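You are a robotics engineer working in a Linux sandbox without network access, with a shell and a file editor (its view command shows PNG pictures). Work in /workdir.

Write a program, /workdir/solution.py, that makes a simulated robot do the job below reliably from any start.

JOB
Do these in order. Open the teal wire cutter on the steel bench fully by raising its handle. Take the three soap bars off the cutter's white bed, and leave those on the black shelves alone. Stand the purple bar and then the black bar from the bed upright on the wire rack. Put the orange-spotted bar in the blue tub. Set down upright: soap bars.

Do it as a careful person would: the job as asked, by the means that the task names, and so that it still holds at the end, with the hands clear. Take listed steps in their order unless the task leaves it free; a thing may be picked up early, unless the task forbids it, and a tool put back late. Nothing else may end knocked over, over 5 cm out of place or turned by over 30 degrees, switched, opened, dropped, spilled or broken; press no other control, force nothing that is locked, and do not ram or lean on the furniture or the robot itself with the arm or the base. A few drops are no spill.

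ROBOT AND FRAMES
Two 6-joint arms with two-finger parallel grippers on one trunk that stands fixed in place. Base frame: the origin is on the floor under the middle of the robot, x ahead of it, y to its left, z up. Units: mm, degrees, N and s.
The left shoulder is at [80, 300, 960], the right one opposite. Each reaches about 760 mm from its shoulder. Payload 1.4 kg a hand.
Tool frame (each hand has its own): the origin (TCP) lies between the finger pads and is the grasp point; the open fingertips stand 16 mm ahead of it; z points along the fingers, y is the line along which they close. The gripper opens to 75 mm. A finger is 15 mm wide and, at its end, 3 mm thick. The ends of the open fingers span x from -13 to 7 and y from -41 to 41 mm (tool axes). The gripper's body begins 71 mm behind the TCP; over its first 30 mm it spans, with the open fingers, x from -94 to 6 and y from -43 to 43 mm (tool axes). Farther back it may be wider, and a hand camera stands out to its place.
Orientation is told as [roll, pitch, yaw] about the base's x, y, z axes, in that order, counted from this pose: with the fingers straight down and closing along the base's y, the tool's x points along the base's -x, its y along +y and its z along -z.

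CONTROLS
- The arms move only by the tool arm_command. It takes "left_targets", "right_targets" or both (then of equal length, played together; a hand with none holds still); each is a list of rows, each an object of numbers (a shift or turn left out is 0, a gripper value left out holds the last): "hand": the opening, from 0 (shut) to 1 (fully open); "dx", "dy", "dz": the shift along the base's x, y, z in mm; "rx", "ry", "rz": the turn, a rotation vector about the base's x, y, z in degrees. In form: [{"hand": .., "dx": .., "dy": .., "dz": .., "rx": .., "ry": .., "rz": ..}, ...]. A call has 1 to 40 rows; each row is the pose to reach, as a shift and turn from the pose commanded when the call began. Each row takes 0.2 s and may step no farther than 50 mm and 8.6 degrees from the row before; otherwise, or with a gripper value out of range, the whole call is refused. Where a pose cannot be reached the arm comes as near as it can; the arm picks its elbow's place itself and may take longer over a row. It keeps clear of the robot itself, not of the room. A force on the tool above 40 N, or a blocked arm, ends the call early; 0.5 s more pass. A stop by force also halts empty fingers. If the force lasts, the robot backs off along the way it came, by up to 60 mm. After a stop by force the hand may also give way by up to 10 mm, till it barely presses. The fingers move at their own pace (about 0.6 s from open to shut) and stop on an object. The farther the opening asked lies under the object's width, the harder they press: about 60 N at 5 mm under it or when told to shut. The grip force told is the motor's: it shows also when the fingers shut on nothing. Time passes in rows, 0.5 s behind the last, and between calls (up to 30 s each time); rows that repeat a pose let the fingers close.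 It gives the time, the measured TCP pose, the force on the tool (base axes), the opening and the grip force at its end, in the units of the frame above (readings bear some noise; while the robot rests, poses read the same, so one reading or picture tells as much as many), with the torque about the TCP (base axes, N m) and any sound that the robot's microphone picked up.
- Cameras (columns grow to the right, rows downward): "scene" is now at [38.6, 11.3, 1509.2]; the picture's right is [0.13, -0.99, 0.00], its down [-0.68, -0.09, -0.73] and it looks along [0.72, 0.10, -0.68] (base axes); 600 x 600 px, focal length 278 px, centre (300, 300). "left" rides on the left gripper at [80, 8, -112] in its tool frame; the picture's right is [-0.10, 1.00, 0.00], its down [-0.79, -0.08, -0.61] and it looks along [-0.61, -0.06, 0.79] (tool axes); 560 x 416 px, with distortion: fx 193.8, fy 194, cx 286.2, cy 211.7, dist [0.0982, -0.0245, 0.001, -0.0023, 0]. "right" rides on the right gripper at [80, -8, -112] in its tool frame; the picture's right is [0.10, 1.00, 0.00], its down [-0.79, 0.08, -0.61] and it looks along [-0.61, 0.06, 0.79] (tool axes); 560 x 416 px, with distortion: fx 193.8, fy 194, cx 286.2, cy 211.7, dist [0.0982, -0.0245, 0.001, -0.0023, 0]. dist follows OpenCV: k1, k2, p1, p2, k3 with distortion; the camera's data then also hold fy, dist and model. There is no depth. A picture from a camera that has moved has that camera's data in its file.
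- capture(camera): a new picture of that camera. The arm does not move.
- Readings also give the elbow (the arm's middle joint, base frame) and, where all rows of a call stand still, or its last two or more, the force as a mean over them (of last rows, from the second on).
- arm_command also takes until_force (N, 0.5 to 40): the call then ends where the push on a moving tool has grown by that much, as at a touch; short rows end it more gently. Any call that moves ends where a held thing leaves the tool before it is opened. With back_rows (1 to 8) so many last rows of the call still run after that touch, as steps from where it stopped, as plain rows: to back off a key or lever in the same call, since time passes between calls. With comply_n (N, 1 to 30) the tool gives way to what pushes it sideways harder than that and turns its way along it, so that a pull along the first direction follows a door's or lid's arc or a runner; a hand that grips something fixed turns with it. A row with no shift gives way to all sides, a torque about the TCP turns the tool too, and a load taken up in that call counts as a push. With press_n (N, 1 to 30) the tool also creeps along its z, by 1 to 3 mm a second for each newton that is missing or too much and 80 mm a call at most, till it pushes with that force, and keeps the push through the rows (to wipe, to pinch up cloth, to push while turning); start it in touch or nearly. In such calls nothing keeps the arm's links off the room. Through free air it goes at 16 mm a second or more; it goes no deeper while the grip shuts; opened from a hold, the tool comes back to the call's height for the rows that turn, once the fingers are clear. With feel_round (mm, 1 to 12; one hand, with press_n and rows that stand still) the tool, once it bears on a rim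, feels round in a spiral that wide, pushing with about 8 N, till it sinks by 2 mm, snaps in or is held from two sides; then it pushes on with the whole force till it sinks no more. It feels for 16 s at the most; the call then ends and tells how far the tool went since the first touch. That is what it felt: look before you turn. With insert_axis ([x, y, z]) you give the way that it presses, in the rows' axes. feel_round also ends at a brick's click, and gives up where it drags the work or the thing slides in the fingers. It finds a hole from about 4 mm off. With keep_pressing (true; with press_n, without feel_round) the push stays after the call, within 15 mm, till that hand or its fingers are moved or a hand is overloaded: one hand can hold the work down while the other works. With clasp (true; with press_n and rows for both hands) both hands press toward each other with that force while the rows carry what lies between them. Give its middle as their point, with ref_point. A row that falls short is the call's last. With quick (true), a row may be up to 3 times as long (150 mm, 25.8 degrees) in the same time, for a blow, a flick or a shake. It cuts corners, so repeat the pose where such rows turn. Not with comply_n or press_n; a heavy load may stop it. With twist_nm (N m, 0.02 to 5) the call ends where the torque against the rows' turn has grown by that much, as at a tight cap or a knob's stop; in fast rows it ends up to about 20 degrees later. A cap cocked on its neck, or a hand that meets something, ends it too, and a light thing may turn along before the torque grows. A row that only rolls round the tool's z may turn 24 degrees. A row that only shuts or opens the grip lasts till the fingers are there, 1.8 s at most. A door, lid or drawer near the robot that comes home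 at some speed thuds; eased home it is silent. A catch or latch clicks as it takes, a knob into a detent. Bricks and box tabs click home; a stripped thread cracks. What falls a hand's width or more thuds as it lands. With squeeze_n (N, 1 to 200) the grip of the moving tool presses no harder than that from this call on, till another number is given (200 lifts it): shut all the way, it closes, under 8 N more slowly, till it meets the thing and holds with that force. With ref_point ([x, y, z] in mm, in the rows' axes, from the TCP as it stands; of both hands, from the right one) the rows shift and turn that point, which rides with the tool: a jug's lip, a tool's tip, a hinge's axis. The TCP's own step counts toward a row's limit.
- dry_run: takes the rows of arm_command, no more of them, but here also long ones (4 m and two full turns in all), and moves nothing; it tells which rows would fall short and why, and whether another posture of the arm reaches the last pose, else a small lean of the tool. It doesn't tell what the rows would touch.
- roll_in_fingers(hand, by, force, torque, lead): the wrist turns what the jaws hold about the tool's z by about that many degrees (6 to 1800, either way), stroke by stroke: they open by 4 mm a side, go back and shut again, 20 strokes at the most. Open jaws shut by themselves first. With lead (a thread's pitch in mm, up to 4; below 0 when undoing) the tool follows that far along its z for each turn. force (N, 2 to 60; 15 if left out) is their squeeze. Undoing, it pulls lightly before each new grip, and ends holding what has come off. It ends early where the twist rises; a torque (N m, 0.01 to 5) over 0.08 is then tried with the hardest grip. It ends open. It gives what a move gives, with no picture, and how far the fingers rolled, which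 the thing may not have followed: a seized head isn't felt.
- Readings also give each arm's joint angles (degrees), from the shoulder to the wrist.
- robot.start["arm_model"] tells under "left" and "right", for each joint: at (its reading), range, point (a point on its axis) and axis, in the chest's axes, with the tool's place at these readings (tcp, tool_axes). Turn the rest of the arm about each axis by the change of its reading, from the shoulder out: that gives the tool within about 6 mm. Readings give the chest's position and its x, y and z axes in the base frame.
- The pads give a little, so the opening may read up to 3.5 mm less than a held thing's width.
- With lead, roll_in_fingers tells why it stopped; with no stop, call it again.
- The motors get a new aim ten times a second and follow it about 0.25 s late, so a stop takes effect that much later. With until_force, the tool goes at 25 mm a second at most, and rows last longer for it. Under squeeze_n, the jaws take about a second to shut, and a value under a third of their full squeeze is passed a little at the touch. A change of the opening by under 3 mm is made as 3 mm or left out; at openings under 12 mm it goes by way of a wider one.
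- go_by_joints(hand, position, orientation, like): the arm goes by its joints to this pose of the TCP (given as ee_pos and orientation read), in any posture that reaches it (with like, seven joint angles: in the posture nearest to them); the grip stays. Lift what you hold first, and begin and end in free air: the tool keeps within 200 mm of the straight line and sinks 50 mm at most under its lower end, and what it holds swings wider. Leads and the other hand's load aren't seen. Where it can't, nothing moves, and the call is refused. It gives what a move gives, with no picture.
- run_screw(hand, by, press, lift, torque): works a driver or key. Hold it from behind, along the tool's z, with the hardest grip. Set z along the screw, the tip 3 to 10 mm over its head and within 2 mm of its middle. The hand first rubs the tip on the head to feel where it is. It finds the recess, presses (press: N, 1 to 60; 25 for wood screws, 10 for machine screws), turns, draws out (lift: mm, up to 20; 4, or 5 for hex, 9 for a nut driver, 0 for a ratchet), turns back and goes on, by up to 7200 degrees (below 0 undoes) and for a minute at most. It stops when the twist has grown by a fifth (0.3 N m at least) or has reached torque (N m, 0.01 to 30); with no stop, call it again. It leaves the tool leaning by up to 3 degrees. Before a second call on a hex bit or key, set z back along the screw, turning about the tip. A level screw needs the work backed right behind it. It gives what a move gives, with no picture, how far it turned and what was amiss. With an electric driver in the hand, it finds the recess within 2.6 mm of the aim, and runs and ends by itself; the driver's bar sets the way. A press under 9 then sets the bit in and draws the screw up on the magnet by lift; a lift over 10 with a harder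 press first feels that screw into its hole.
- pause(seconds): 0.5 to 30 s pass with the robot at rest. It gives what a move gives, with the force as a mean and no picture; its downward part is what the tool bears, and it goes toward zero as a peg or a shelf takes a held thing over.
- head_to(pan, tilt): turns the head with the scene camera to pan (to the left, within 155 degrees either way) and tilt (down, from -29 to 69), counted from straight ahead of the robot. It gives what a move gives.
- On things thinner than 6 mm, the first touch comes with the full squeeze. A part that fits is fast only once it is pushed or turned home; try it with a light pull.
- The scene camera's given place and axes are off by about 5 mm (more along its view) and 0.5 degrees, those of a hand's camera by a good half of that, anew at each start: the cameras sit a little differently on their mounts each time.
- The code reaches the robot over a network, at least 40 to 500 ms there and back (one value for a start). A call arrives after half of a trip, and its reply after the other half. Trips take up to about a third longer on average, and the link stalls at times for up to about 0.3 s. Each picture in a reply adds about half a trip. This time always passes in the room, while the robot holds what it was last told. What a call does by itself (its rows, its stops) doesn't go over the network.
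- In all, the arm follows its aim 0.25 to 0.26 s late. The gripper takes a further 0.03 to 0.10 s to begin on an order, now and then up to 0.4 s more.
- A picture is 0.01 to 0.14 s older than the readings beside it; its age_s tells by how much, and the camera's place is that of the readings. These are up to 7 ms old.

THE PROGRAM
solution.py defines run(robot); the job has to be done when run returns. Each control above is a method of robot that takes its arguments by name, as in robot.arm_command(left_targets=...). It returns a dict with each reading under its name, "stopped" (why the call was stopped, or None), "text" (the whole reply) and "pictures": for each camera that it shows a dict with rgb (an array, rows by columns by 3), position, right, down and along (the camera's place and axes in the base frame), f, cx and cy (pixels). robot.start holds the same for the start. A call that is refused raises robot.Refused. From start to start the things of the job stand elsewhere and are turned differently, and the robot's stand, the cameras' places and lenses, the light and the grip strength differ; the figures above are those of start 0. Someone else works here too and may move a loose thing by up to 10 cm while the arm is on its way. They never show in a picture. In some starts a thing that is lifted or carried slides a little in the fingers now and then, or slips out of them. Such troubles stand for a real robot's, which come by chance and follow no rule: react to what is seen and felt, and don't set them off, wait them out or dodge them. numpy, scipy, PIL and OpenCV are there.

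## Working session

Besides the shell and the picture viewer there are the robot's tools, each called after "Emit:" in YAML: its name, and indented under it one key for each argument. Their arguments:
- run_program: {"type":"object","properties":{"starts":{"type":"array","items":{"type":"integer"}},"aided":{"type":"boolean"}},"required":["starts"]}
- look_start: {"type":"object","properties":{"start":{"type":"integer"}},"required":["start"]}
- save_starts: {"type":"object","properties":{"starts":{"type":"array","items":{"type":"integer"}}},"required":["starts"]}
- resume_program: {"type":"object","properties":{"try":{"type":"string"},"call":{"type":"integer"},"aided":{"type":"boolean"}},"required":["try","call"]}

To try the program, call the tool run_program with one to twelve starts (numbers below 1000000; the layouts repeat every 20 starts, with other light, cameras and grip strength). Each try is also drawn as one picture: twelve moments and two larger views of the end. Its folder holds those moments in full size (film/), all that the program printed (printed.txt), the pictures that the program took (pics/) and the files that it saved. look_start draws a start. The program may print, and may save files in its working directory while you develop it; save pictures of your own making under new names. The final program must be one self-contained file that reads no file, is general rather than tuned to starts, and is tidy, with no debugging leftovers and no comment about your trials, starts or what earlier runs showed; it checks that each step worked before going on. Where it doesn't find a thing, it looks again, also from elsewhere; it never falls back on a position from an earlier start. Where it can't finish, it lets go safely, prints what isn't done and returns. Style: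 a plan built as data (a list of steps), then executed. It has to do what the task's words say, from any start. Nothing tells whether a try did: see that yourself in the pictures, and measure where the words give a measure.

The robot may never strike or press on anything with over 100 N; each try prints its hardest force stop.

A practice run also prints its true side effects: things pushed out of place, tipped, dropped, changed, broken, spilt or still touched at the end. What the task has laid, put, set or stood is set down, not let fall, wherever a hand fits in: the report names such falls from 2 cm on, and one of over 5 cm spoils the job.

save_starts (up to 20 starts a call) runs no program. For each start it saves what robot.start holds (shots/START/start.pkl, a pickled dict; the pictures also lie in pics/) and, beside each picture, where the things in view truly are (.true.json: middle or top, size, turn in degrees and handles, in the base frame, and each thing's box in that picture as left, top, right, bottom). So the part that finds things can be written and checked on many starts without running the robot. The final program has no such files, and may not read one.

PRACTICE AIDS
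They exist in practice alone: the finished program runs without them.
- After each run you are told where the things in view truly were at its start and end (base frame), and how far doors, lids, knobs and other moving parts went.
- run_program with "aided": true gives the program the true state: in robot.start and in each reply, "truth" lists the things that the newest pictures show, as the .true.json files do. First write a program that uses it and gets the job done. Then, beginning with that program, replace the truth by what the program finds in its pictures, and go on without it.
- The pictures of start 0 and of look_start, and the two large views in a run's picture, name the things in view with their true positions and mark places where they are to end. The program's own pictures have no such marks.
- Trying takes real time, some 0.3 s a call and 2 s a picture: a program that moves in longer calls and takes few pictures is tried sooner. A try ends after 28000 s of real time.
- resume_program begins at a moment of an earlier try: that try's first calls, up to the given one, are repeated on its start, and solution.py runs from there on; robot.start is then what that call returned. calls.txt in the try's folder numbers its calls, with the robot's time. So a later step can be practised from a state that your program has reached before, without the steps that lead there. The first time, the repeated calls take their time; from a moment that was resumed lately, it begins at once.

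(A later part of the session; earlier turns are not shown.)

View /workdir/pics/a.png

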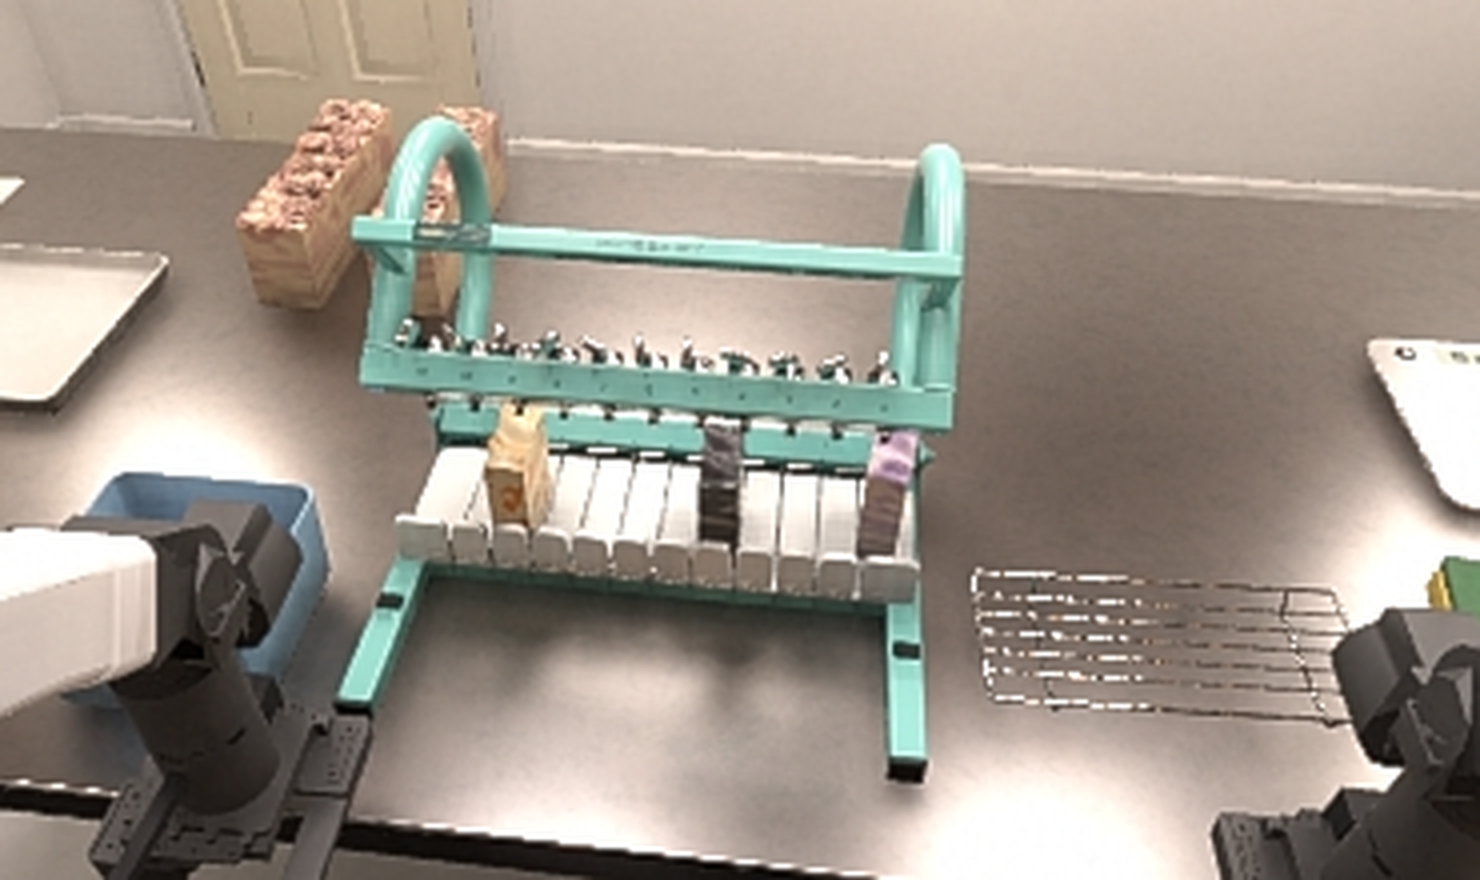

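View /workdir/pics/b.png

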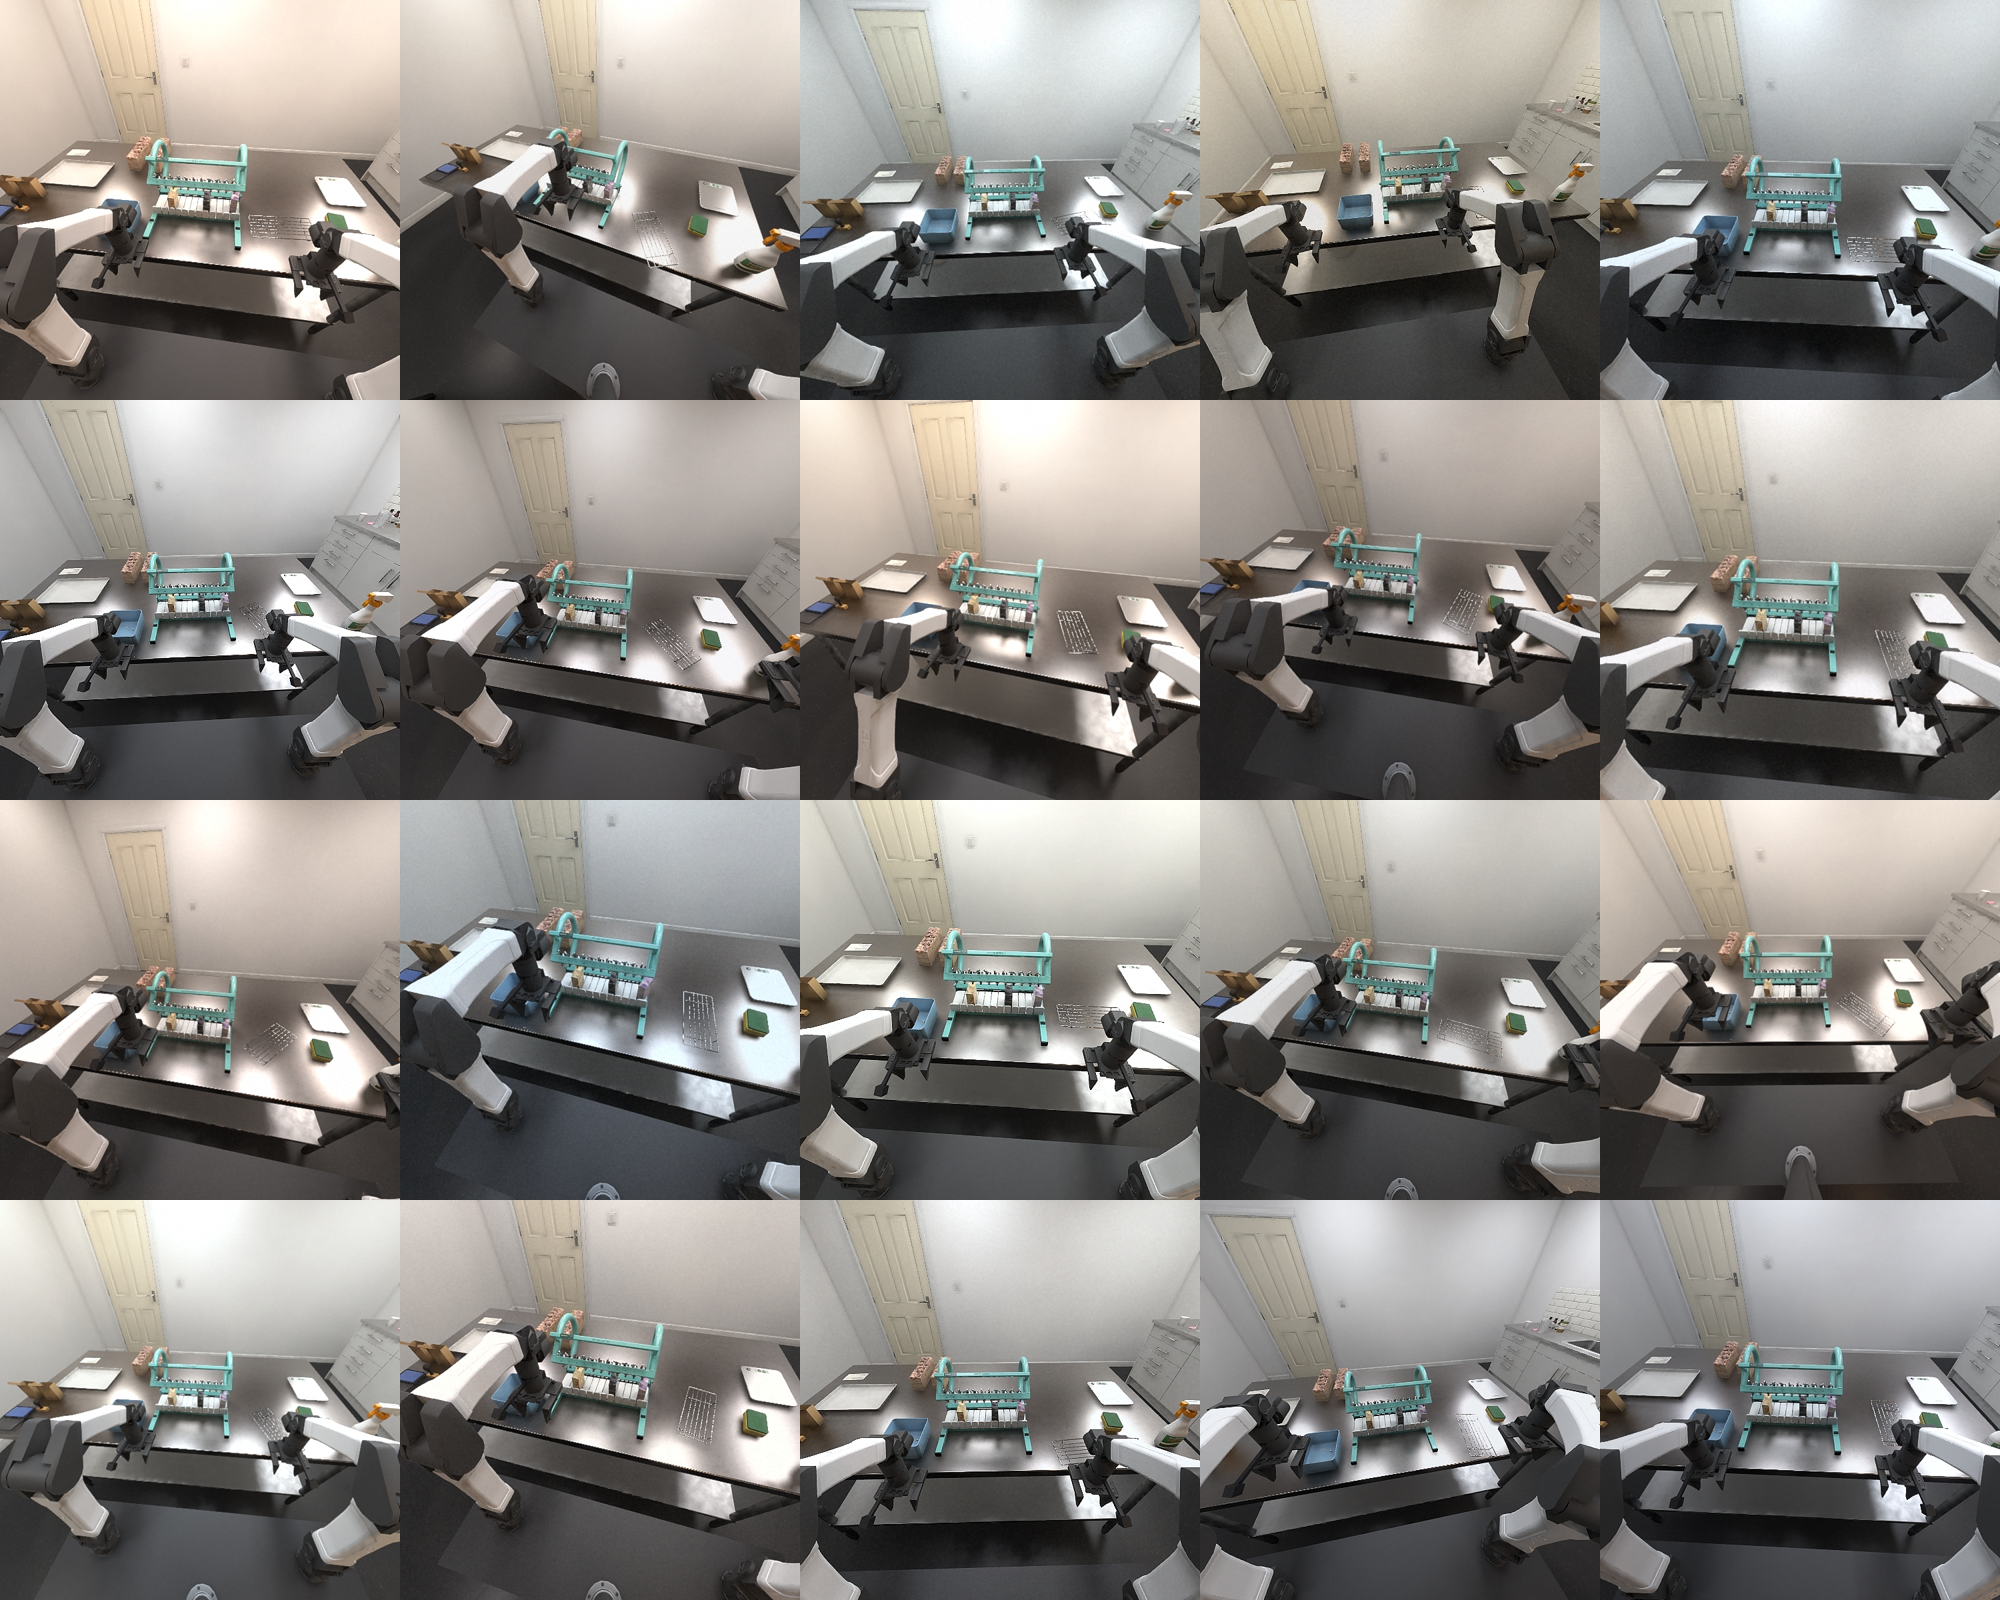

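```bash
cd /workdir; cat > summ.py <<'E'
import json,pickle,sys
import numpy as np
for s in map(int,sys.argv[1:]):
    T={}
    for cam in('scene','left','right'):
        t=json.load(open(f'shots/{s}/pics/000_{cam}.true.json'))
        for th in t['things']:
            if 'centre' in th: T.setdefault(th['name'],th)
    st=pickle.load(open(f'shots/{s}/start.pkl','rb'))
    c=np.array(T['wire soap cutter']['centre'])
    def r(n):
        if n not in T: return None
        return (np.array(T[n]['centre'])-c)[:2].astype(int).tolist(),T[n].get('yaw')
    print(s,c[:2],T['wire soap cutter']['yaw'],T['soap cutter handle']['now'],'L',r('lavender soap bar'),'C',r('charcoal soap bar'),'O',r('orange-spotted soap bar'),'tub',r('scrap tub'),'rack',r('wire drying rack'),np.round(st['left_ee_pos']).tolist(),np.round(st['right_ee_pos']).tolist(),st['pictures']['scene']['f'],st['pictures']['scene']['position'].tolist(),st['pictures']['left']['f'])
E
python3 summ.py $(seq 0 19)
```

```text
0 [574. 100.] 90.0 50.0 L ([49, -159], -99.0) C ([31, -44], 92.0) O ([31, 100], 90.0) tub ([-74, 310], 90.0) rack ([-20, -353], 93.0) [305.0, 302.0, 884.0] [306.0, -299.0, 884.0] 277.9 [38.6, 11.3, 1509.2] 193.8
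1 [524. 350.] 90.0 50.0 L ([31, -156], 88.0) C ([31, -44], 92.0) O None tub ([-74, 310], 90.0) rack ([-102, -398], -152.0) [307.0, 302.0, 1033.0] [241.0, -466.0, 1035.0] 235.4 [29.8, 29.3, 1502.3] 193.8
2 [624. -50.] 90.0 50.0 L ([31, -156], 88.0) C ([31, -44], 92.0) O ([31, 100], 90.0) tub ([-74, 310], 90.0) rack ([-58, -377], -78.0) [303.0, 300.0, 889.0] [303.0, -300.0, 885.0] 237.6 [41.3, -4.6, 1513.3] 193.8
3 [ 674. -200.] 90.0 50.0 L ([31, -156], 88.0) C ([31, -44], 92.0) O ([31, 100], 90.0) tub ([-74, 310], 90.0) rack ([-66, -316], -5.0) [397.0, 301.0, 885.0] [396.0, -300.0, 884.0] 249.0 [38.7, -11.9, 1509.7] 193.8
4 [624.  50.] 90.0 50.0 L ([31, -156], 88.0) C ([31, -44], 92.0) O ([31, 100], 90.0) tub ([-74, 310], 90.0) rack ([-102, -349], -90.0) [306.0, 299.0, 885.0] [303.0, -302.0, 884.0] 283.3 [42.8, 4.3, 1516.7] 193.8
5 [574.   0.] 90.0 50.0 L ([31, -156], 88.0) C ([31, -44], 92.0) O ([31, 100], 90.0) tub ([-74, 310], 90.0) rack ([-47, -344], -156.0) [308.0, 301.0, 885.0] [306.0, -302.0, 884.0] 239.2 [40.1, -4.4, 1510.8] 193.8
6 [524. 150.] 90.0 50.0 L ([66, -164], 88.0) C ([31, -44], 92.0) O ([31, 100], 90.0) tub ([-74, 310], 90.0) rack None [306.0, 300.0, 1034.0] [237.0, -463.0, 1035.0] 227.3 [40.7, 14.3, 1514.3] 193.8
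7 [674. 200.] 90.0 50.0 L ([31, -156], 88.0) C ([31, -44], 92.0) O ([31, 100], 90.0) tub ([-74, 310], 90.0) rack ([37, -359], 11.0) [398.0, 303.0, 885.0] [398.0, -298.0, 884.0] 298.4 [43.7, 20.5, 1517.9] 193.8
8 [574. 200.] 90.0 50.0 L ([31, -156], 88.0) C ([31, -44], 92.0) O ([31, 100], 90.0) tub ([-74, 310], 90.0) rack ([-28, -421], 155.0) [307.0, 302.0, 885.0] [307.0, -298.0, 884.0] 241.4 [34.4, 11.9, 1502.4] 193.8
9 [574. 100.] 90.0 50.0 L ([31, -156], 88.0) C ([31, -44], 92.0) O ([31, 100], 90.0) tub ([-74, 310], 90.0) rack ([-50, -418], -178.0) [306.0, 298.0, 885.0] [307.0, -300.0, 885.0] 304.2 [43.3, 6.7, 1518.2] 193.8
10 [524. 150.] 90.0 50.0 L ([31, -156], 88.0) C ([31, -44], 92.0) O ([31, 100], 90.0) tub ([-74, 310], 90.0) rack None [306.0, 300.0, 1033.0] [237.0, -463.0, 1035.0] 237.7 [42.0, 14.7, 1517.4] 193.8
11 [524. 150.] 90.0 50.0 L ([38, -165], -112.0) C ([31, -44], 92.0) O ([31, 100], 90.0) tub ([-74, 310], 90.0) rack None [306.0, 298.0, 1034.0] [241.0, -466.0, 1035.0] 285.0 [30.7, 19.9, 1499.4] 193.8
12 [574.  50.] 90.0 50.0 L ([31, -156], 88.0) C ([31, -44], 92.0) O ([31, 100], 90.0) tub ([-74, 310], 90.0) rack ([-4, -369], 89.0) [305.0, 298.0, 884.0] [306.0, -299.0, 884.0] 300.3 [37.7, 5.7, 1506.7] 193.8
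13 [524. 150.] 90.0 50.0 L ([31, -156], 88.0) C ([31, -44], 92.0) O ([31, 100], 90.0) tub ([-74, 310], 90.0) rack ([-77, -362], -101.0) [306.0, 298.0, 1032.0] [237.0, -463.0, 1035.0] 242.1 [36.1, 13.9, 1505.5] 193.8Traceback (most recent call last):
  File "/workdir/summ.py", line 10, in <module>
    c=np.array(T['wire soap cutter']['centre'])
               ~^^^^^^^^^^^^^^^^^^^^
KeyError: 'wire soap cutter'
```

Emit:
look_start:
  start: 3

```text
clock: 0.0
left_ee_pos: [397.4, 300.6, 884.8]
left_orientation: [-0.4, -0.1, 0.0]
left_wrist_force: [0.5, 0.4, 0.7]
left_wrist_torque: [-0.01, -0.01, 0.02]
left_grip_width: 75.0
left_finger_force: 0.1
left_joint angles: [-0.3, 26.8, 0.0, 93.2, 60.0, 89.6, -0.3]
left_elbow: [199.0, 301.1, 1196.0]
right_ee_pos: [395.8, -300.0, 884.3]
right_orientation: [-0.4, 0.3, 0.4]
right_wrist_force: [-0.7, 0.5, -0.2]
right_wrist_torque: [-0.05, 0.0, 0.03]
right_grip_width: 75.0
right_finger_force: 0.1
right_joint angles: [0.2, 26.7, 0.0, 93.5, 60.1, 90.4, -0.2]
right_elbow: [199.1, -298.9, 1196.0]
chest position: [-0.1, -0.1, 960.1]
chest axes: [[1.0, 0.0, 0.0], [0.0, 1.0, 0.0], [0.0, 0.0, 1.0]]
head pan, tilt: [-8.0, 42.9]
pictures: runs/002_start3/pics/000_scene.png, runs/002_start3/pics/000_right.png, runs/002_start3/pics/000_left.png
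```

```bash
cd /workdir; cat > summ.py <<'E'
import json,pickle,sys
import numpy as np
for s in map(int,sys.argv[1:]):
    T={}
    for cam in('scene','left','right'):
        t=json.load(open(f'shots/{s}/pics/000_{cam}.true.json'))
        for th in t['things']:
            if 'centre' in th or th['name'] not in T: T[th['name']]=th
    st=pickle.load(open(f'shots/{s}/start.pkl','rb'))
    c=np.array(T['soap cutter handle']['pivot'])
    def r(n):
        if n not in T: return None
        return (np.array(T[n].get('centre',T[n].get('top')))-c)[:2].astype(int).tolist(),T[n].get('yaw')
    print(s,c[:2],T['soap cutter handle']['now'],'L',r('lavender soap bar'),'C',r('charcoal soap bar'),'O',r('orange-spotted soap bar'),'tub',r('scrap tub'),'rack',r('wire drying rack'),np.round(st['left_ee_pos']).tolist(),np.round(st['right_ee_pos']).tolist(),st['pictures']['scene']['f'])
E
python3 summ.py $(seq 0 19); python3 - <<'E'
import json,glob
names={}
for f in glob.glob('/workdir/shots/*/pics/*.true.json'):
    s=f.split('/')[3]
    piv=[t for t in json.load(open(f'/workdir/shots/{s}/pics/000_scene.true.json'))['things'] if t['name']=='soap cutter handle'][0]['pivot']
    for t in json.load(open(f))['things']:
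        if 'centre' in t:
            names.setdefault(t['name'],set()).add((t['centre'][0]-piv[0],t['centre'][1]-piv[1],t['centre'][2],str(t.get('size'))))
for k,v in names.items(): print(k,list(v)[:3])
E
```

```text
0 [700. 100.] 50.0 L ([-77, -159], -99.0) C ([-95, -44], 92.0) O ([-95, 100], 90.0) tub ([-200, 310], 90.0) rack ([-146, -353], 93.0) [305.0, 302.0, 884.0] [306.0, -299.0, 884.0] 277.9
1 [650. 350.] 50.0 L ([-95, -156], 88.0) C ([-95, -44], 92.0) O None tub ([-200, 310], 90.0) rack ([-228, -398], -152.0) [307.0, 302.0, 1033.0] [241.0, -466.0, 1035.0] 235.4
2 [750. -50.] 50.0 L ([-95, -156], 88.0) C ([-95, -44], 92.0) O ([-95, 100], 90.0) tub ([-200, 310], 90.0) rack ([-184, -377], -78.0) [303.0, 300.0, 889.0] [303.0, -300.0, 885.0] 237.6
3 [ 800. -200.] 50.0 L ([-95, -156], 88.0) C ([-95, -44], 92.0) O ([-95, 100], 90.0) tub ([-200, 310], 90.0) rack ([-192, -316], -5.0) [397.0, 301.0, 885.0] [396.0, -300.0, 884.0] 249.0
4 [750.  50.] 50.0 L ([-95, -156], 88.0) C ([-95, -44], 92.0) O ([-95, 100], 90.0) tub ([-200, 310], 90.0) rack ([-228, -349], -90.0) [306.0, 299.0, 885.0] [303.0, -302.0, 884.0] 283.3
5 [700.   0.] 50.0 L ([-95, -156], 88.0) C ([-95, -44], 92.0) O ([-95, 100], 90.0) tub ([-200, 310], 90.0) rack ([-173, -344], -156.0) [308.0, 301.0, 885.0] [306.0, -302.0, 884.0] 239.2
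6 [650. 150.] 50.0 L ([-60, -164], 88.0) C ([-95, -44], 92.0) O ([-95, 100], 90.0) tub ([-200, 310], 90.0) rack ([-142, -387], -145.0) [306.0, 300.0, 1034.0] [237.0, -463.0, 1035.0] 227.3
7 [800. 200.] 50.0 L ([-95, -156], 88.0) C ([-95, -44], 92.0) O ([-95, 100], 90.0) tub ([-200, 310], 90.0) rack ([-89, -359], 11.0) [398.0, 303.0, 885.0] [398.0, -298.0, 884.0] 298.4
8 [700. 200.] 50.0 L ([-95, -156], 88.0) C ([-95, -44], 92.0) O ([-95, 100], 90.0) tub ([-200, 310], 90.0) rack ([-154, -421], 155.0) [307.0, 302.0, 885.0] [307.0, -298.0, 884.0] 241.4
9 [700. 100.] 50.0 L ([-95, -156], 88.0) C ([-95, -44], 92.0) O ([-95, 100], 90.0) tub ([-200, 310], 90.0) rack ([-176, -418], -178.0) [306.0, 298.0, 885.0] [307.0, -300.0, 885.0] 304.2
10 [650. 150.] 50.0 L ([-95, -156], 88.0) C ([-95, -44], 92.0) O ([-95, 100], 90.0) tub ([-200, 310], 90.0) rack ([-90, -370], -45.0) [306.0, 300.0, 1033.0] [237.0, -463.0, 1035.0] 237.7
11 [650. 150.] 50.0 L ([-88, -165], -112.0) C ([-95, -44], 92.0) O ([-95, 100], 90.0) tub ([-200, 310], 90.0) rack ([-133, -380], 178.0) [306.0, 298.0, 1034.0] [241.0, -466.0, 1035.0] 285.0
12 [700.  50.] 50.0 L ([-95, -156], 88.0) C ([-95, -44], 92.0) O ([-95, 100], 90.0) tub ([-200, 310], 90.0) rack ([-130, -369], 89.0) [305.0, 298.0, 884.0] [306.0, -299.0, 884.0] 300.3
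13 [650. 150.] 50.0 L ([-95, -156], 88.0) C ([-95, -44], 92.0) O ([-95, 100], 90.0) tub ([-200, 310], 90.0) rack ([-203, -362], -101.0) [306.0, 298.0, 1032.0] [237.0, -463.0, 1035.0] 242.1
14 [650.  50.] 50.0 L ([-95, -156], 88.0) C ([-95, -44], 92.0) O ([-95, 100], 90.0) tub ([-200, 310], 90.0) rack ([-189, -355], -139.0) [305.0, 300.0, 1033.0] [237.0, -463.0, 1034.0] 234.8
15 [700. 100.] 50.0 L ([-95, -156], 88.0) C ([-95, -44], 92.0) O ([-95, 100], 90.0) tub ([-200, 310], 90.0) rack ([-209, -401], -156.0) [308.0, 298.0, 885.0] [307.0, -299.0, 885.0] 232.6
16 [650. 150.] 50.0 L ([-95, -156], 88.0) C ([-95, -44], 92.0) O ([-95, 100], 90.0) tub ([-200, 310], 90.0) rack ([-102, -381], -12.0) [306.0, 300.0, 1033.0] [237.0, -464.0, 1035.0] 288.6
17 [750.  50.] 50.0 L ([-95, -156], 88.0) C ([-95, -44], 92.0) O ([-95, 100], 90.0) tub ([-200, 310], 90.0) rack ([-256, -405], 95.0) [307.0, 298.0, 884.0] [306.0, -299.0, 884.0] 278.2
18 [650. -50.] 50.0 L ([-95, -156], 88.0) C ([-95, -44], 92.0) O ([-95, 100], 90.0) tub ([-200, 310], 90.0) rack ([-204, -391], 169.0) [306.0, 299.0, 1033.0] [238.0, -461.0, 1034.0] 227.9
19 [700.  50.] 50.0 L ([-95, -156], 88.0) C ([-95, -44], 92.0) O ([-95, 100], 90.0) tub ([-200, 310], 90.0) rack ([-99, -410], -2.0) [306.0, 298.0, 885.0] [307.0, -299.0, 884.0] 291.2
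soap cutter handle [(-16.0, 0.0, 1054.0, 'None')]
lavender soap bar [(-95.0, -156.0, 965.0, '[28.0, 63.0, 84.0]'), (-77.0, -159.0, 965.0, '[28.0, 63.0, 84.0]'), (-60.0, -164.0, 965.0, '[28.0, 63.0, 84.0]')]
charcoal soap bar [(-95.0, -44.0, 965.0, '[28.0, 63.0, 84.0]')]
orange-spotted soap bar [(-95.0, 100.0, 965.0, '[28.0, 63.0, 84.0]')]
scrap tub [(-200.0, 310.0, 930.0, '[150.0, 150.0, 80.0]')]
soap crumb [(-170.0, 313.0, 896.0, '[10.0, 7.0, 4.0]'), (-318.0, 244.0, 891.0, '[4.0, 4.0, 2.0]'), (-182.0, 284.0, 896.0, '[11.0, 7.0, 4.0]')]
wire drying rack [(-189.0, -355.0, 901.0, '[253.0, 114.0, 22.0]'), (-130.0, -369.0, 901.0, '[253.0, 114.0, 22.0]'), (-173.0, -344.0, 901.0, '[253.0, 114.0, 22.0]')]
wire soap cutter [(-126.0, 0.0, 922.0, '[398.0, 278.0, 64.0]')]
rubber stamp [(-170.0, 790.0, 926.0, '[50.0, 25.0, 72.0]')]
soap box flap [(-105.0, 798.0, 1007.0, 'None')]
sponge [(-100.0, -580.0, 906.0, 'None')]
alcohol spray bottle [(-220.0, -740.0, 1002.0, '[99.0, 52.0, 225.0]')]
alcohol spray bottle trigger [(-220.0, -709.0, 1070.0, 'None')]
eleventh wire peg [(-122.0, 148.0, 1104.0, 'None')]
ninth wire peg [(-122.0, 91.0, 1104.0, 'None')]
eighth wire peg [(-122.0, 63.0, 1104.0, 'None')]
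seventh wire peg [(-122.0, 34.0, 1104.0, 'None')]
sixth wire peg [(-122.0, 5.0, 1104.0, 'None')]
fifth wire peg [(-122.0, -23.0, 1104.0, 'None')]
fourth wire peg [(-122.0, -52.0, 1104.0, 'None')]
second wire peg [(-122.0, -109.0, 1104.0, 'None')]
first wire peg [(-122.0, -137.0, 1104.0, 'None')]
third wire peg [(-122.0, -80.0, 1104.0, 'None')]
tenth wire peg [(-122.0, 120.0, 1104.0, 'None')]
```

```bash
mkdir -p /workdir/dev && cd /workdir && cat > dev/base0.py <<'E'
import math, pickle, json, time
import numpy as np
import cv2
from scipy.spatial.transform import Rotation as Rot

DOWN = np.diag([-1.0, 1.0, -1.0])
def rot(axis, deg):
    a = np.asarray(axis, float)
    return Rot.from_rotvec(a / np.linalg.norm(a) * math.radians(deg)).as_matrix()
def tool_axes(yaw, tilt, roll=0.0):
    return rot([0,0,1], yaw) @ rot([1,0,0], roll) @ rot([0,1,0], -tilt) @ DOWN
def read_pose(r, hand):
    return np.array(r[hand+'_ee_pos'], float), Rot.from_euler('xyz', r[hand+'_orientation'], degrees=True).as_matrix() @ DOWN

class Bot:
    def __init__(s, robot):
        s.r = robot; s.last = robot.start; s.log = []
    def pose(s, hand): return read_pose(s.last, hand)
    def rows(s, hand, way, step=30, turn=7, grip=None):
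        p0, R0 = s.pose(hand); p, R = p0, R0; out = []
        for q, Q in way:
            q = np.array(q, float)
            rv = Rot.from_matrix(Q @ R.T).as_rotvec()
            n = max(1, math.ceil(max(np.linalg.norm(q-p)/step, np.degrees(np.linalg.norm(rv))/turn)))
            for i in range(1, n+1):
                d = p + (q-p)*i/n - p0
                v = np.degrees(Rot.from_matrix(Rot.from_rotvec(rv*i/n).as_matrix() @ R @ R0.T).as_rotvec())
                row = dict(dx=d[0], dy=d[1], dz=d[2], rx=v[0], ry=v[1], rz=v[2])
                row = {k: float(x) for k, x in row.items()}
                if grip is not None: row['hand'] = grip
                out.append(row)
            p, R = q, Q
        return out
    def go(s, hand, way, step=30, turn=7, grip=None, **kw):
        rows = s.rows(hand, way, step, turn, grip)
        s.last = s.r.arm_command(**{hand+'_targets': rows}, **kw)
        p, R = s.pose(hand); q, Q = way[-1]
        print(hand, 'n', len(rows), 'at', p.round(1), 'err', (p-q).round(1), np.degrees(Rot.from_matrix(R @ Q.T).as_rotvec()).round(1), 'F', s.last[hand+'_wrist_force'], 'w', s.last[hand+'_grip_width'], s.last['stopped'], list(s.last.get('pictures', {})))
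        return s.last
    def grip(s, hand, v, **kw):
        s.last = s.r.arm_command(**{hand+'_targets': [dict(hand=v)]*2}, **kw)
        print(hand, 'grip', s.last[hand+'_grip_width'], s.last[hand+'_finger_force'], s.last[hand+'_ee_pos'], s.last[hand+'_wrist_force'], s.last['stopped'])
    def cap(s, cam):
        r = s.r.capture(camera=cam)
        s.log.append(r)
        return r
def thing(r, name):
    for t in r['truth']['things'] if isinstance(r['truth'], dict) else r['truth']:
        if t['name'] == name and 'centre' in t: return t
E
cat > dev/e1.py <<'E'
def run(robot):
    b = Bot(robot)
    print(type(robot.start['truth']))
    piv = np.array(thing(robot.start, 'soap cutter handle')['pivot'])
    for h, y in (('left', 330), ('right', -330)):
        p, R = b.pose(h)
        b.go(h, [((p[0], p[1], 1100), R), ((250, y, 1150), tool_axes(0, 10))])
    print(b.last['text'])
    print([k for k in b.last])
    r = b.cap('scene'); print(r['text']); print([k for k in r])
    d = robot.dry_run(left_targets=[dict(dx=300), dict(dx=700)]); print(d)
    r = robot.head_to(pan=0, tilt=48); print(r['text'][-300:], list(r.get('pictures', {})))
    b.cap('scene')
    O = np.array([piv[0], piv[1], 0])
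    for (x, y, z, yaw, tilt) in [(-300, 150, 1120, 0, 10), (-300, 0, 1120, 0, 20), (-250, 0, 1030, 0, 30), (-250, 0, 1000, 0, 55), (-260, 0, 1150, 0, 55), (-280, 230, 1060, -50, 35), (-160, 300, 1080, -70, 40), (-250, 310, 1080, 0, 0)]:
        b.go('left', [(O + (x, y, z), tool_axes(yaw, tilt))])
        b.cap('left')
    b.go('left', [((250, 330, 1150), tool_axes(0, 10))])
    for (x, y, z, yaw, tilt) in [(-300, -250, 1100, 20, 10), (-250, -180, 1020, 10, 35), (-200, -300, 1060, 55, 35), (-240, -418, 1020, 0, 5), (-260, -418, 990, 0, 35)]:
        b.go('right', [(O + (x, y, z), tool_axes(yaw, tilt))])
        b.cap('right')
    b.cap('scene')
    pickle.dump(b.log, open('log.pkl', 'wb'))
E
cat dev/base0.py dev/e1.py > solution.py
```

```text
(no output)
```

Emit:
run_program:
  starts: [9]
  aided: true

```text
start 9: the program ran to its end; ended at 45 s after 34 calls; force stops 0; side effects: none; picture: runs/003_start9/film.png
truly, at the start (base frame, mm): soap cutter handle middle [684.0, 100.0, 1054.0], turned to 50.0 degrees (shut 0.0, open 74.0); lavender soap bar middle [605.0, -56.0, 965.0], turned 88.0 degrees; wire drying rack top [524.0, -318.0, 912.0], turned -178.0 degrees; charcoal soap bar middle [605.0, 56.0, 965.0], turned 92.0 degrees; orange-spotted soap bar middle [605.0, 200.0, 965.0], turned 90.0 degrees; scrap tub middle [500.0, 410.0, 930.0], turned 90.0 degrees; wire drying rack middle [524.0, -318.0, 901.0], turned -178.0 degrees; sponge middle [600.0, -480.0, 906.0]; eleventh wire peg middle [578.0, 248.0, 1104.0], turned to -0.0 degrees (shut 0.0, open 360.0); wire soap cutter middle [574.0, 100.0, 922.0], turned 90.0 degrees; ninth wire peg middle [578.0, 191.0, 1104.0], turned to 0.0 degrees (shut 0.0, open 360.0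); eighth wire peg middle [578.0, 163.0, 1104.0], turned to -0.0 degrees (shut 0.0, open 360.0); alcohol spray bottle middle [480.0, -640.0, 1002.0], turned -90.0 degrees
truly, at the end (base frame, mm): soap cutter handle middle [684.0, 100.0, 1054.0], turned to 50.0 degrees (shut 0.0, open 74.0); lavender soap bar middle [605.0, -56.0, 965.0], turned 88.0 degrees; wire drying rack top [524.0, -318.0, 912.0], turned -178.0 degrees; charcoal soap bar middle [605.0, 56.0, 965.0], turned 92.0 degrees; orange-spotted soap bar middle [605.0, 200.0, 965.0], turned 90.0 degrees; scrap tub middle [500.0, 410.0, 930.0], turned 90.0 degrees; wire drying rack middle [524.0, -318.0, 901.0], turned -178.0 degrees; eleventh wire peg middle [578.0, 248.0, 1104.0], turned to -0.0 degrees (shut 0.0, open 360.0); soap crumb middle [470.0, 381.0, 896.0], turned 7.0 degrees; tenth wire peg middle [578.0, 220.0, 1104.0], turned to -0.0 degrees (shut 0.0, open 360.0); sponge middle [600.0, -480.0, 906.0]; soap crumb middle [518.0, 384.0, 896.0], turned -113.0 degrees; ninth wire peg middle [578.0, 191.0, 1104.0], turned to 0.0 degrees (shut 0.0, open 360.0); soap crumb middle [530.0, 413.0, 896.0], turned -33.0 degrees; eighth wire peg middle [578.0, 163.0, 1104.0], turned to -0.0 degrees (shut 0.0, open 360.0); seventh wire peg middle [578.0, 134.0, 1104.0], turned to -0.0 degrees (shut 0.0, open 360.0)
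truly, parts that move: soap cutter handle turns from 0 (shut) to 74 (open) degrees: 50 at the start, 50 to 50 on the way, 50 at the end; eleventh wire peg turns from 0 (shut) to 360 (open) degrees: -0 at the start, -0 to -0 on the way, -0 at the end; ninth wire peg turns from 0 (shut) to 360 (open) degrees: 0 at the start, 0 to 0 on the way, 0 at the end; eighth wire peg turns from 0 (shut) to 360 (open) degrees: -0 at the start, -0 to -0 on the way, -0 at the end; fourth wire peg turns from 0 (shut) to 360 (open) degrees: -0 at the start, -0 to -0 on the way, -0 at the end; seventh wire peg turns from 0 (shut) to 360 (open) degrees: -0 at the start, -0 to -0 on the way, -0 at the end; sixth wire peg turns from 0 (shut) to 360 (open) degrees: 0 at the start, 0 to 0 on the way, 0 at the end; fifth wire peg turns from 0 (shut) to 360 (open) degrees: 0 at the start, 0 to 0 on the way, 0 at the end
63.0, 1104.0], 'handles': [[578.0, 163.0, 1104.0]], 'moves': 'turns', 'axis': [0.64, 0.0, -0.77], 'pivot': [588.0, 163.0, 1091.0], 'now': -0.0, 'shut_open': [0.0, 360.0]}, {'name': 'sponge', 'centre': [600.0, -480.0, 906.0], 'corners': [[551.0, -502.0, 893.0], [639.0, -517.0, 893.0], [649.0, -458.0, 907.0], [561.0, -443.0, 919.0]], 'top_z': 922.0}, {'name': 'wire soap cutter', 'centre': [574.0, 100.0, 922.0], 'size': [398.0, 278.0, 64.0], 'yaw': 90.0, 'tilt': 0, 'foot_top_z': [890.0, 953.0]}, {'name': 'alcohol spray bottle', 'centre': [480.0, -640.0, 1002.0], 'size': [99.0, 52.0, 225.0], 'yaw': -90.0, 'tilt': 0, 'foot_top_z': [890.0, 1115.0]}], 'pictures': {}}
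ist_torque: [0.02, 0.03, 0.0]
right_grip_width: 75.0
right_finger_force: 0.0
right_joint angles: [0.3, 4.3, 0.0, 87.4, 87.6, 90.4, -0.2]
right_elbow: [100.2, -300.1, 1223.1]
chest position: [-0.1, 0.0, 960.1]
chest axes: [[1.0, 0.0, 0.0], [0.0, 1.0, 0.0], [0.0, 0.0, 1.0]]
head pan, tilt: [0.1, 48.1] []
left n 5 at [ 306.2  296.5 1035.7] err [-93.8  46.5 -84.3] [-0.4  9.1 -0.7] F [-2.4, 0.6, -1.9] w 75.0 None []
left n 8 at [ 322.4  263.4 1048.8] err [-77.6 163.4 -71.2] [-0.5 15.5 -0.7] F [0.9, 1.0, -0.1] w 75.0 None []
left n 7 at [ 446.6  100.2 1029.9] err [-3.4  0.2 -0.1] [-0.2  0.7 -0.1] F [-7.0, 4.4, -4.8] w 75.0 None []
left n 4 at [455.6  98.3 996.5] err [ 5.6 -1.7 -3.5] [-0.2  0.1  0.7] F [6.1, -3.2, 1.1] w 75.0 None []
left n 6 at [ 440.   100.5 1153. ] err [0.  0.5 3. ] [-0.1 -0.6 -0.4] F [-3.8, 4.1, -5.7] w 75.0 None []
left n 9 at [ 418.8  330.  1060.5] err [-1.2  0.   0.5] [ 0.6 -0.4  0.1] F [2.1, 0.9, 0.4] w 75.0 None []
left n 5 at [ 462.4  356.2 1067.2] err [-77.6 -43.8 -12.8] [ 3.1  0.9 12.8] F [0.7, -0.6, 1.3] w 75.0 None []
left n 10 at [ 460.4  363.2 1067.8] err [ 10.4 -46.8 -12.2] [-15.4 -29.8 -47.2] F [-0.3, 0.2, -1.8] w 75.0 None []
left n 8 at [ 385.7  349.5 1093.4] err [135.7  19.5 -56.6] [ -7.  -12.8 -29.8] F [2.7, 0.7, 1.6] w 75.0 None []
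right n 7 at [ 313.3 -287.4 1039.3] err [ -86.7 -137.4  -60.7] [ -2.    7.9 -17.7] F [-3.3, -1.5, -1.8] w 75.0 None []
right n 9 at [ 448.4  -80.9 1018.5] err [-1.6 -0.9 -1.5] [-0.   0.6  0.2] F [-0.1, 0.6, 0.4] w 75.0 None []
right n 7 at [ 501.  -197.9 1062. ] err [1.  2.1 2. ] [ 0.5 -0.8 -0.2] F [3.0, 1.3, 3.1] w 75.0 None []
right n 9 at [ 471.7 -287.9 1030. ] err [11.7 30.1 10. ] [ 3.8 -7.4 12.3] F [4.7, 0.5, 3.7] w 75.0 None []
right n 4 at [ 438.9 -318.1  984. ] err [-1.1 -0.1 -6. ] [ 0.6  1.7 -0. ] F [5.2, -0.1, 2.2] w 75.0 None []
```

```bash
cd /workdir; ls runs/003_start9 runs/003_start9/pics | tr '\n' ' '; cut -c1-420 runs/003_start9/printed.txt | head -75; head -8 runs/003_start9/calls.txt | cut -c1-200
```

```text
runs/003_start9: calls.txt film film.png log.pkl pics printed.txt solution.py  runs/003_start9/pics: 000_left.json 000_left.png 000_right.json 000_right.png 000_scene.json 000_scene.png 003_scene.json 003_scene.png 006_scene.json 006_scene.png 008_left.json 008_left.png 010_left.json 010_left.png 013_left.json 013_left.png 015_left.json 015_left.png 018_left.json 018_left.png 020_left.json 020_left.png 023_left.json 023_left.png 025_left.json 025_left.png 029_right.json 029_right.png 031_right.json 031_right.png 034_right.json 034_right.png 036_right.json 036_right.png 039_right.json 039_right.png 040_scene.json 040_scene.png <class 'list'>
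left n 11 at [ 304.3  297.9 1033.7] err [  54.3  -32.1 -116.3] [-0.3  9.6 -0.6] F [-1.4, 1.1, -2.7] w 75.0 None []
right n 11 at [ 305.7 -300.  1035.5] err [  55.7   30.  -114.5] [-0.4  9.2  0.5] F [1.9, -0.6, 1.2] w 75.0 None []
clock: 4.2
left_ee_pos: [304.5, 297.8, 1033.7]
left_orientation: [-0.4, -0.5, -0.6]
left_wrist_force: [-1.7, 1.1, -1.5]
left_wrist_torque: [0.03, -0.06, 0.01]
left_grip_width: 75.0
left_finger_force: 0.1
left_joint angles: [0.3, 4.3, 0.0, 87.8, 87.5, 89.6, -0.4]
left_elbow: [99.9, 300.1, 1223.1]
right_ee_pos: [305.7, -300.0, 1035.5]
right_orientation: [-0.4, -0.8, 0.5]
right_wrist_force: [1.9, -0.6, 1.2]
right_wrist_torque: [0.01, 0.03, 0.01]
right_grip_width: 75.0
right_finger_force: 0.0
right_joint angles: [0.3, 4.3, 0.0, 87.4, 87.5, 90.4, -0.2]
right_elbow: [100.2, -300.1, 1223.1]
right hand out of reach, approached as far as the arm can: row 6 (row 6: joint 4 at its end (1 is at the shoulder); short by 11.0 mm and 0.0 degrees)
right joints allow a turn about the tool's z of: [120.0, -120.0]
chest position: [-0.1, 0.0, 960.1]
chest axes: [[1.0, 0.0, 0.0], [0.0, 1.0, 0.0], [0.0, 0.0, 1.0]]
head pan, tilt: [4.3, 37.3]
['stopped', 'text', 'clock', 'left_ee_pos', 'left_orientation', 'left_wrist_force', 'left_wrist_torque', 'left_grip_width', 'left_finger_force', 'left_joint angles', 'left_elbow', 'right_ee_pos', 'right_orientation', 'right_wrist_force', 'right_wrist_torque', 'right_grip_width', 'right_finger_force', 'right_joint angles', 'right_elbow', 'right hand out of reach, approached as far as the arm can', "right joints allow 
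taken
['stopped', 'text', 'taken', 'truth', 'pictures']
{'stopped': None, 'text': 'left hand would fall short: row 1, 2 (row 1: joint 4 at its end (1 is at the shoulder); short by 276.0 mm and 0.0 degrees; no clear posture reaches the last pose from here)', 'left hand would fall short': 'row 1, 2 (row 1: joint 4 at its end (1 is at the shoulder); short by 276.0 mm and 0.0 degrees; no clear posture reaches the last pose from here)', 'truth': [{'name': 'soap cutter handle',
ist_torque: [0.02, 0.03, 0.0]
right_grip_width: 75.0
right_finger_force: 0.0
right_joint angles: [0.3, 4.3, 0.0, 87.4, 87.6, 90.4, -0.2]
right_elbow: [100.2, -300.1, 1223.1]
chest position: [-0.1, 0.0, 960.1]
chest axes: [[1.0, 0.0, 0.0], [0.0, 1.0, 0.0], [0.0, 0.0, 1.0]]
head pan, tilt: [0.1, 48.1] []
left n 5 at [ 306.2  296.5 1035.7] err [-93.8  46.5 -84.3] [-0.4  9.1 -0.7] F [-2.4, 0.6, -1.9] w 75.0 None []
left n 8 at [ 322.4  263.4 1048.8] err [-77.6 163.4 -71.2] [-0.5 15.5 -0.7] F [0.9, 1.0, -0.1] w 75.0 None []
left n 7 at [ 446.6  100.2 1029.9] err [-3.4  0.2 -0.1] [-0.2  0.7 -0.1] F [-7.0, 4.4, -4.8] w 75.0 None []
left n 4 at [455.6  98.3 996.5] err [ 5.6 -1.7 -3.5] [-0.2  0.1  0.7] F [6.1, -3.2, 1.1] w 75.0 None []
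left n 6 at [ 440.   100.5 1153. ] err [0.  0.5 3. ] [-0.1 -0.6 -0.4] F [-3.8, 4.1, -5.7] w 75.0 None []
left n 9 at [ 418.8  330.  1060.5] err [-1.2  0.   0.5] [ 0.6 -0.4  0.1] F [2.1, 0.9, 0.4] w 75.0 None []
left n 5 at [ 462.4  356.2 1067.2] err [-77.6 -43.8 -12.8] [ 3.1  0.9 12.8] F [0.7, -0.6, 1.3] w 75.0 None []
left n 10 at [ 460.4  363.2 1067.8] err [ 10.4 -46.8 -12.2] [-15.4 -29.8 -47.2] F [-0.3, 0.2, -1.8] w 75.0 None []
left n 8 at [ 385.7  349.5 1093.4] err [135.7  19.5 -56.6] [ -7.  -12.8 -29.8] F [2.7, 0.7, 1.6] w 75.0 None []
right n 7 at [ 313.3 -287.4 1039.3] err [ -86.7 -137.4  -60.7] [ -2.    7.9 -17.7] F [-3.3, -1.5, -1.8] w 75.0 None []
right n 9 at [ 448.4  -80.9 1018.5] err [-1.6 -0.9 -1.5] [-0.   0.6  0.2] F [-0.1, 0.6, 0.4] w 75.0 None []
right n 7 at [ 501.  -197.9 1062. ] err [1.  2.1 2. ] [ 0.5 -0.8 -0.2] F [3.0, 1.3, 3.1] w 75.0 None []
right n 9 at [ 471.7 -287.9 1030. ] err [11.7 30.1 10. ] [ 3.8 -7.4 12.3] F [4.7, 0.5, 3.7] w 75.0 None []
right n 4 at [ 438.9 -318.1  984. ] err [-1.1 -0.1 -6. ] [ 0.6  1.7 -0. ] F [5.2, -0.1, 2.2] w 75.0 None []
1 2.0 s arm_command
2 4.2 s arm_command
3 4.6 s capture
4 5.3 s dry_run
5 6.9 s head_to
6 7.3 s capture
7 8.8 s arm_command
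8 9.2 s capture
```

View /workdir/runs/003_start9/film.png

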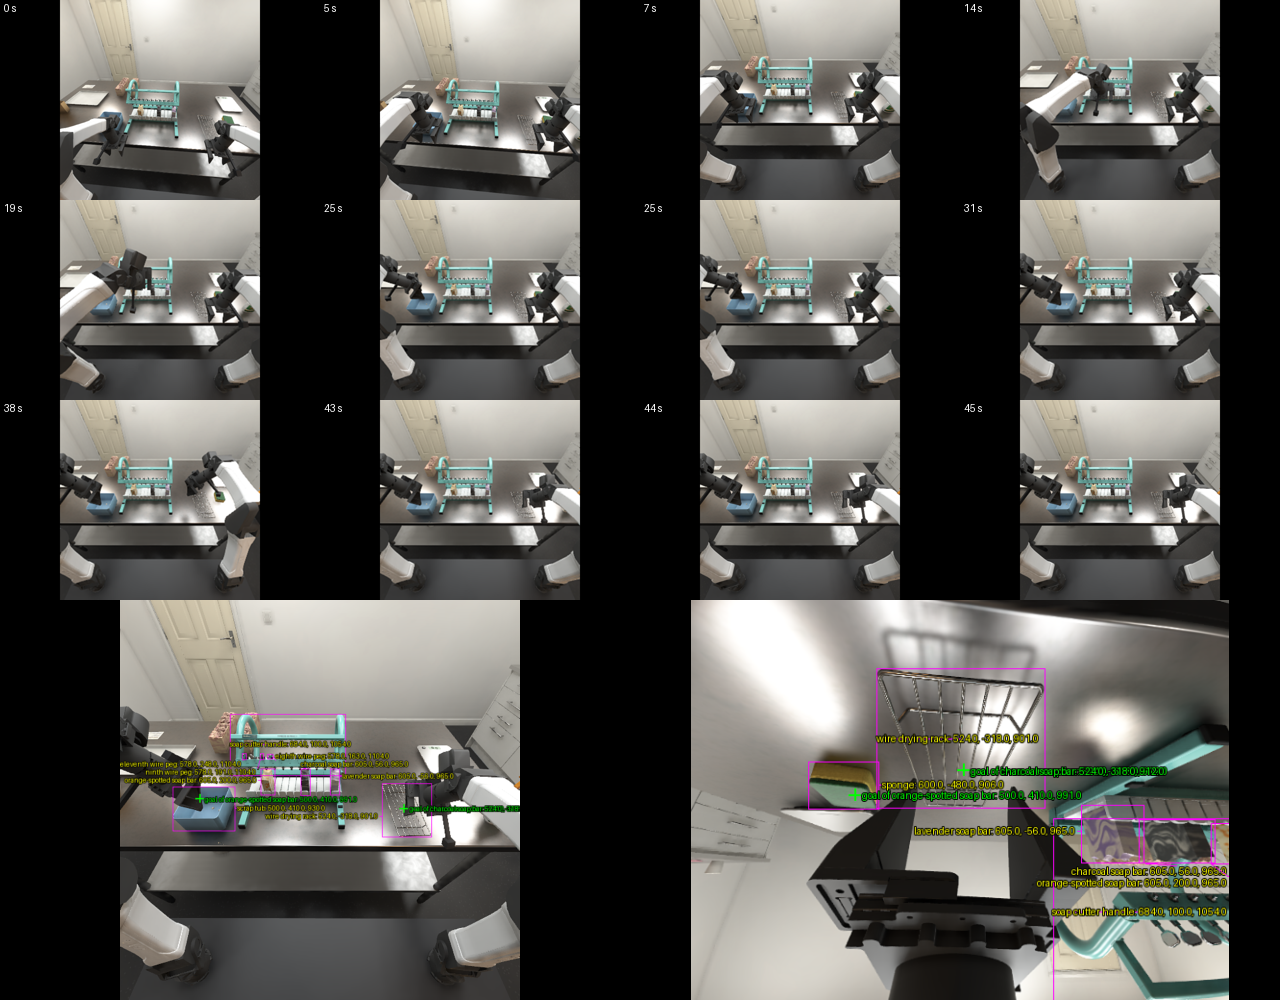

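```bash
cd /workdir; cat > dev/mont.py <<'E'
import sys
from PIL import Image, ImageDraw
def mont(files, out, cols=2, scale=1.0, flip=True):
    ims=[]
    for f in files:
        im=Image.open(f).convert('RGB') if isinstance(f,str) else Image.fromarray(f)
        if flip and im.size==(560,416): im=im.rotate(180)
        im=im.resize((int(im.width*scale),int(im.height*scale)),Image.LANCZOS)
        if isinstance(f,str): ImageDraw.Draw(im).text((3,3),'/'.join(f.split('/')[-3::2]),fill=(255,0,0))
        ims.append(im)
    w=max(i.width for i in ims);h=max(i.height for i in ims)
    W=Image.new('RGB',(w*cols,h*((len(ims)+cols-1)//cols)))
    for k,i in enumerate(ims): W.paste(i,((k%cols)*w,(k//cols)*h))
    W.save(out)
if __name__=='__main__':
    mont(sys.argv[3:],'pics/m.png',int(sys.argv[1]),float(sys.argv[2]))
E
P=runs/003_start9/pics; python3 dev/mont.py 2 1.6 $P/013_left.png $P/015_left.png $P/018_left.png $P/020_left.png $P/031_right.png $P/034_right.png
```

```text
(no output)
```

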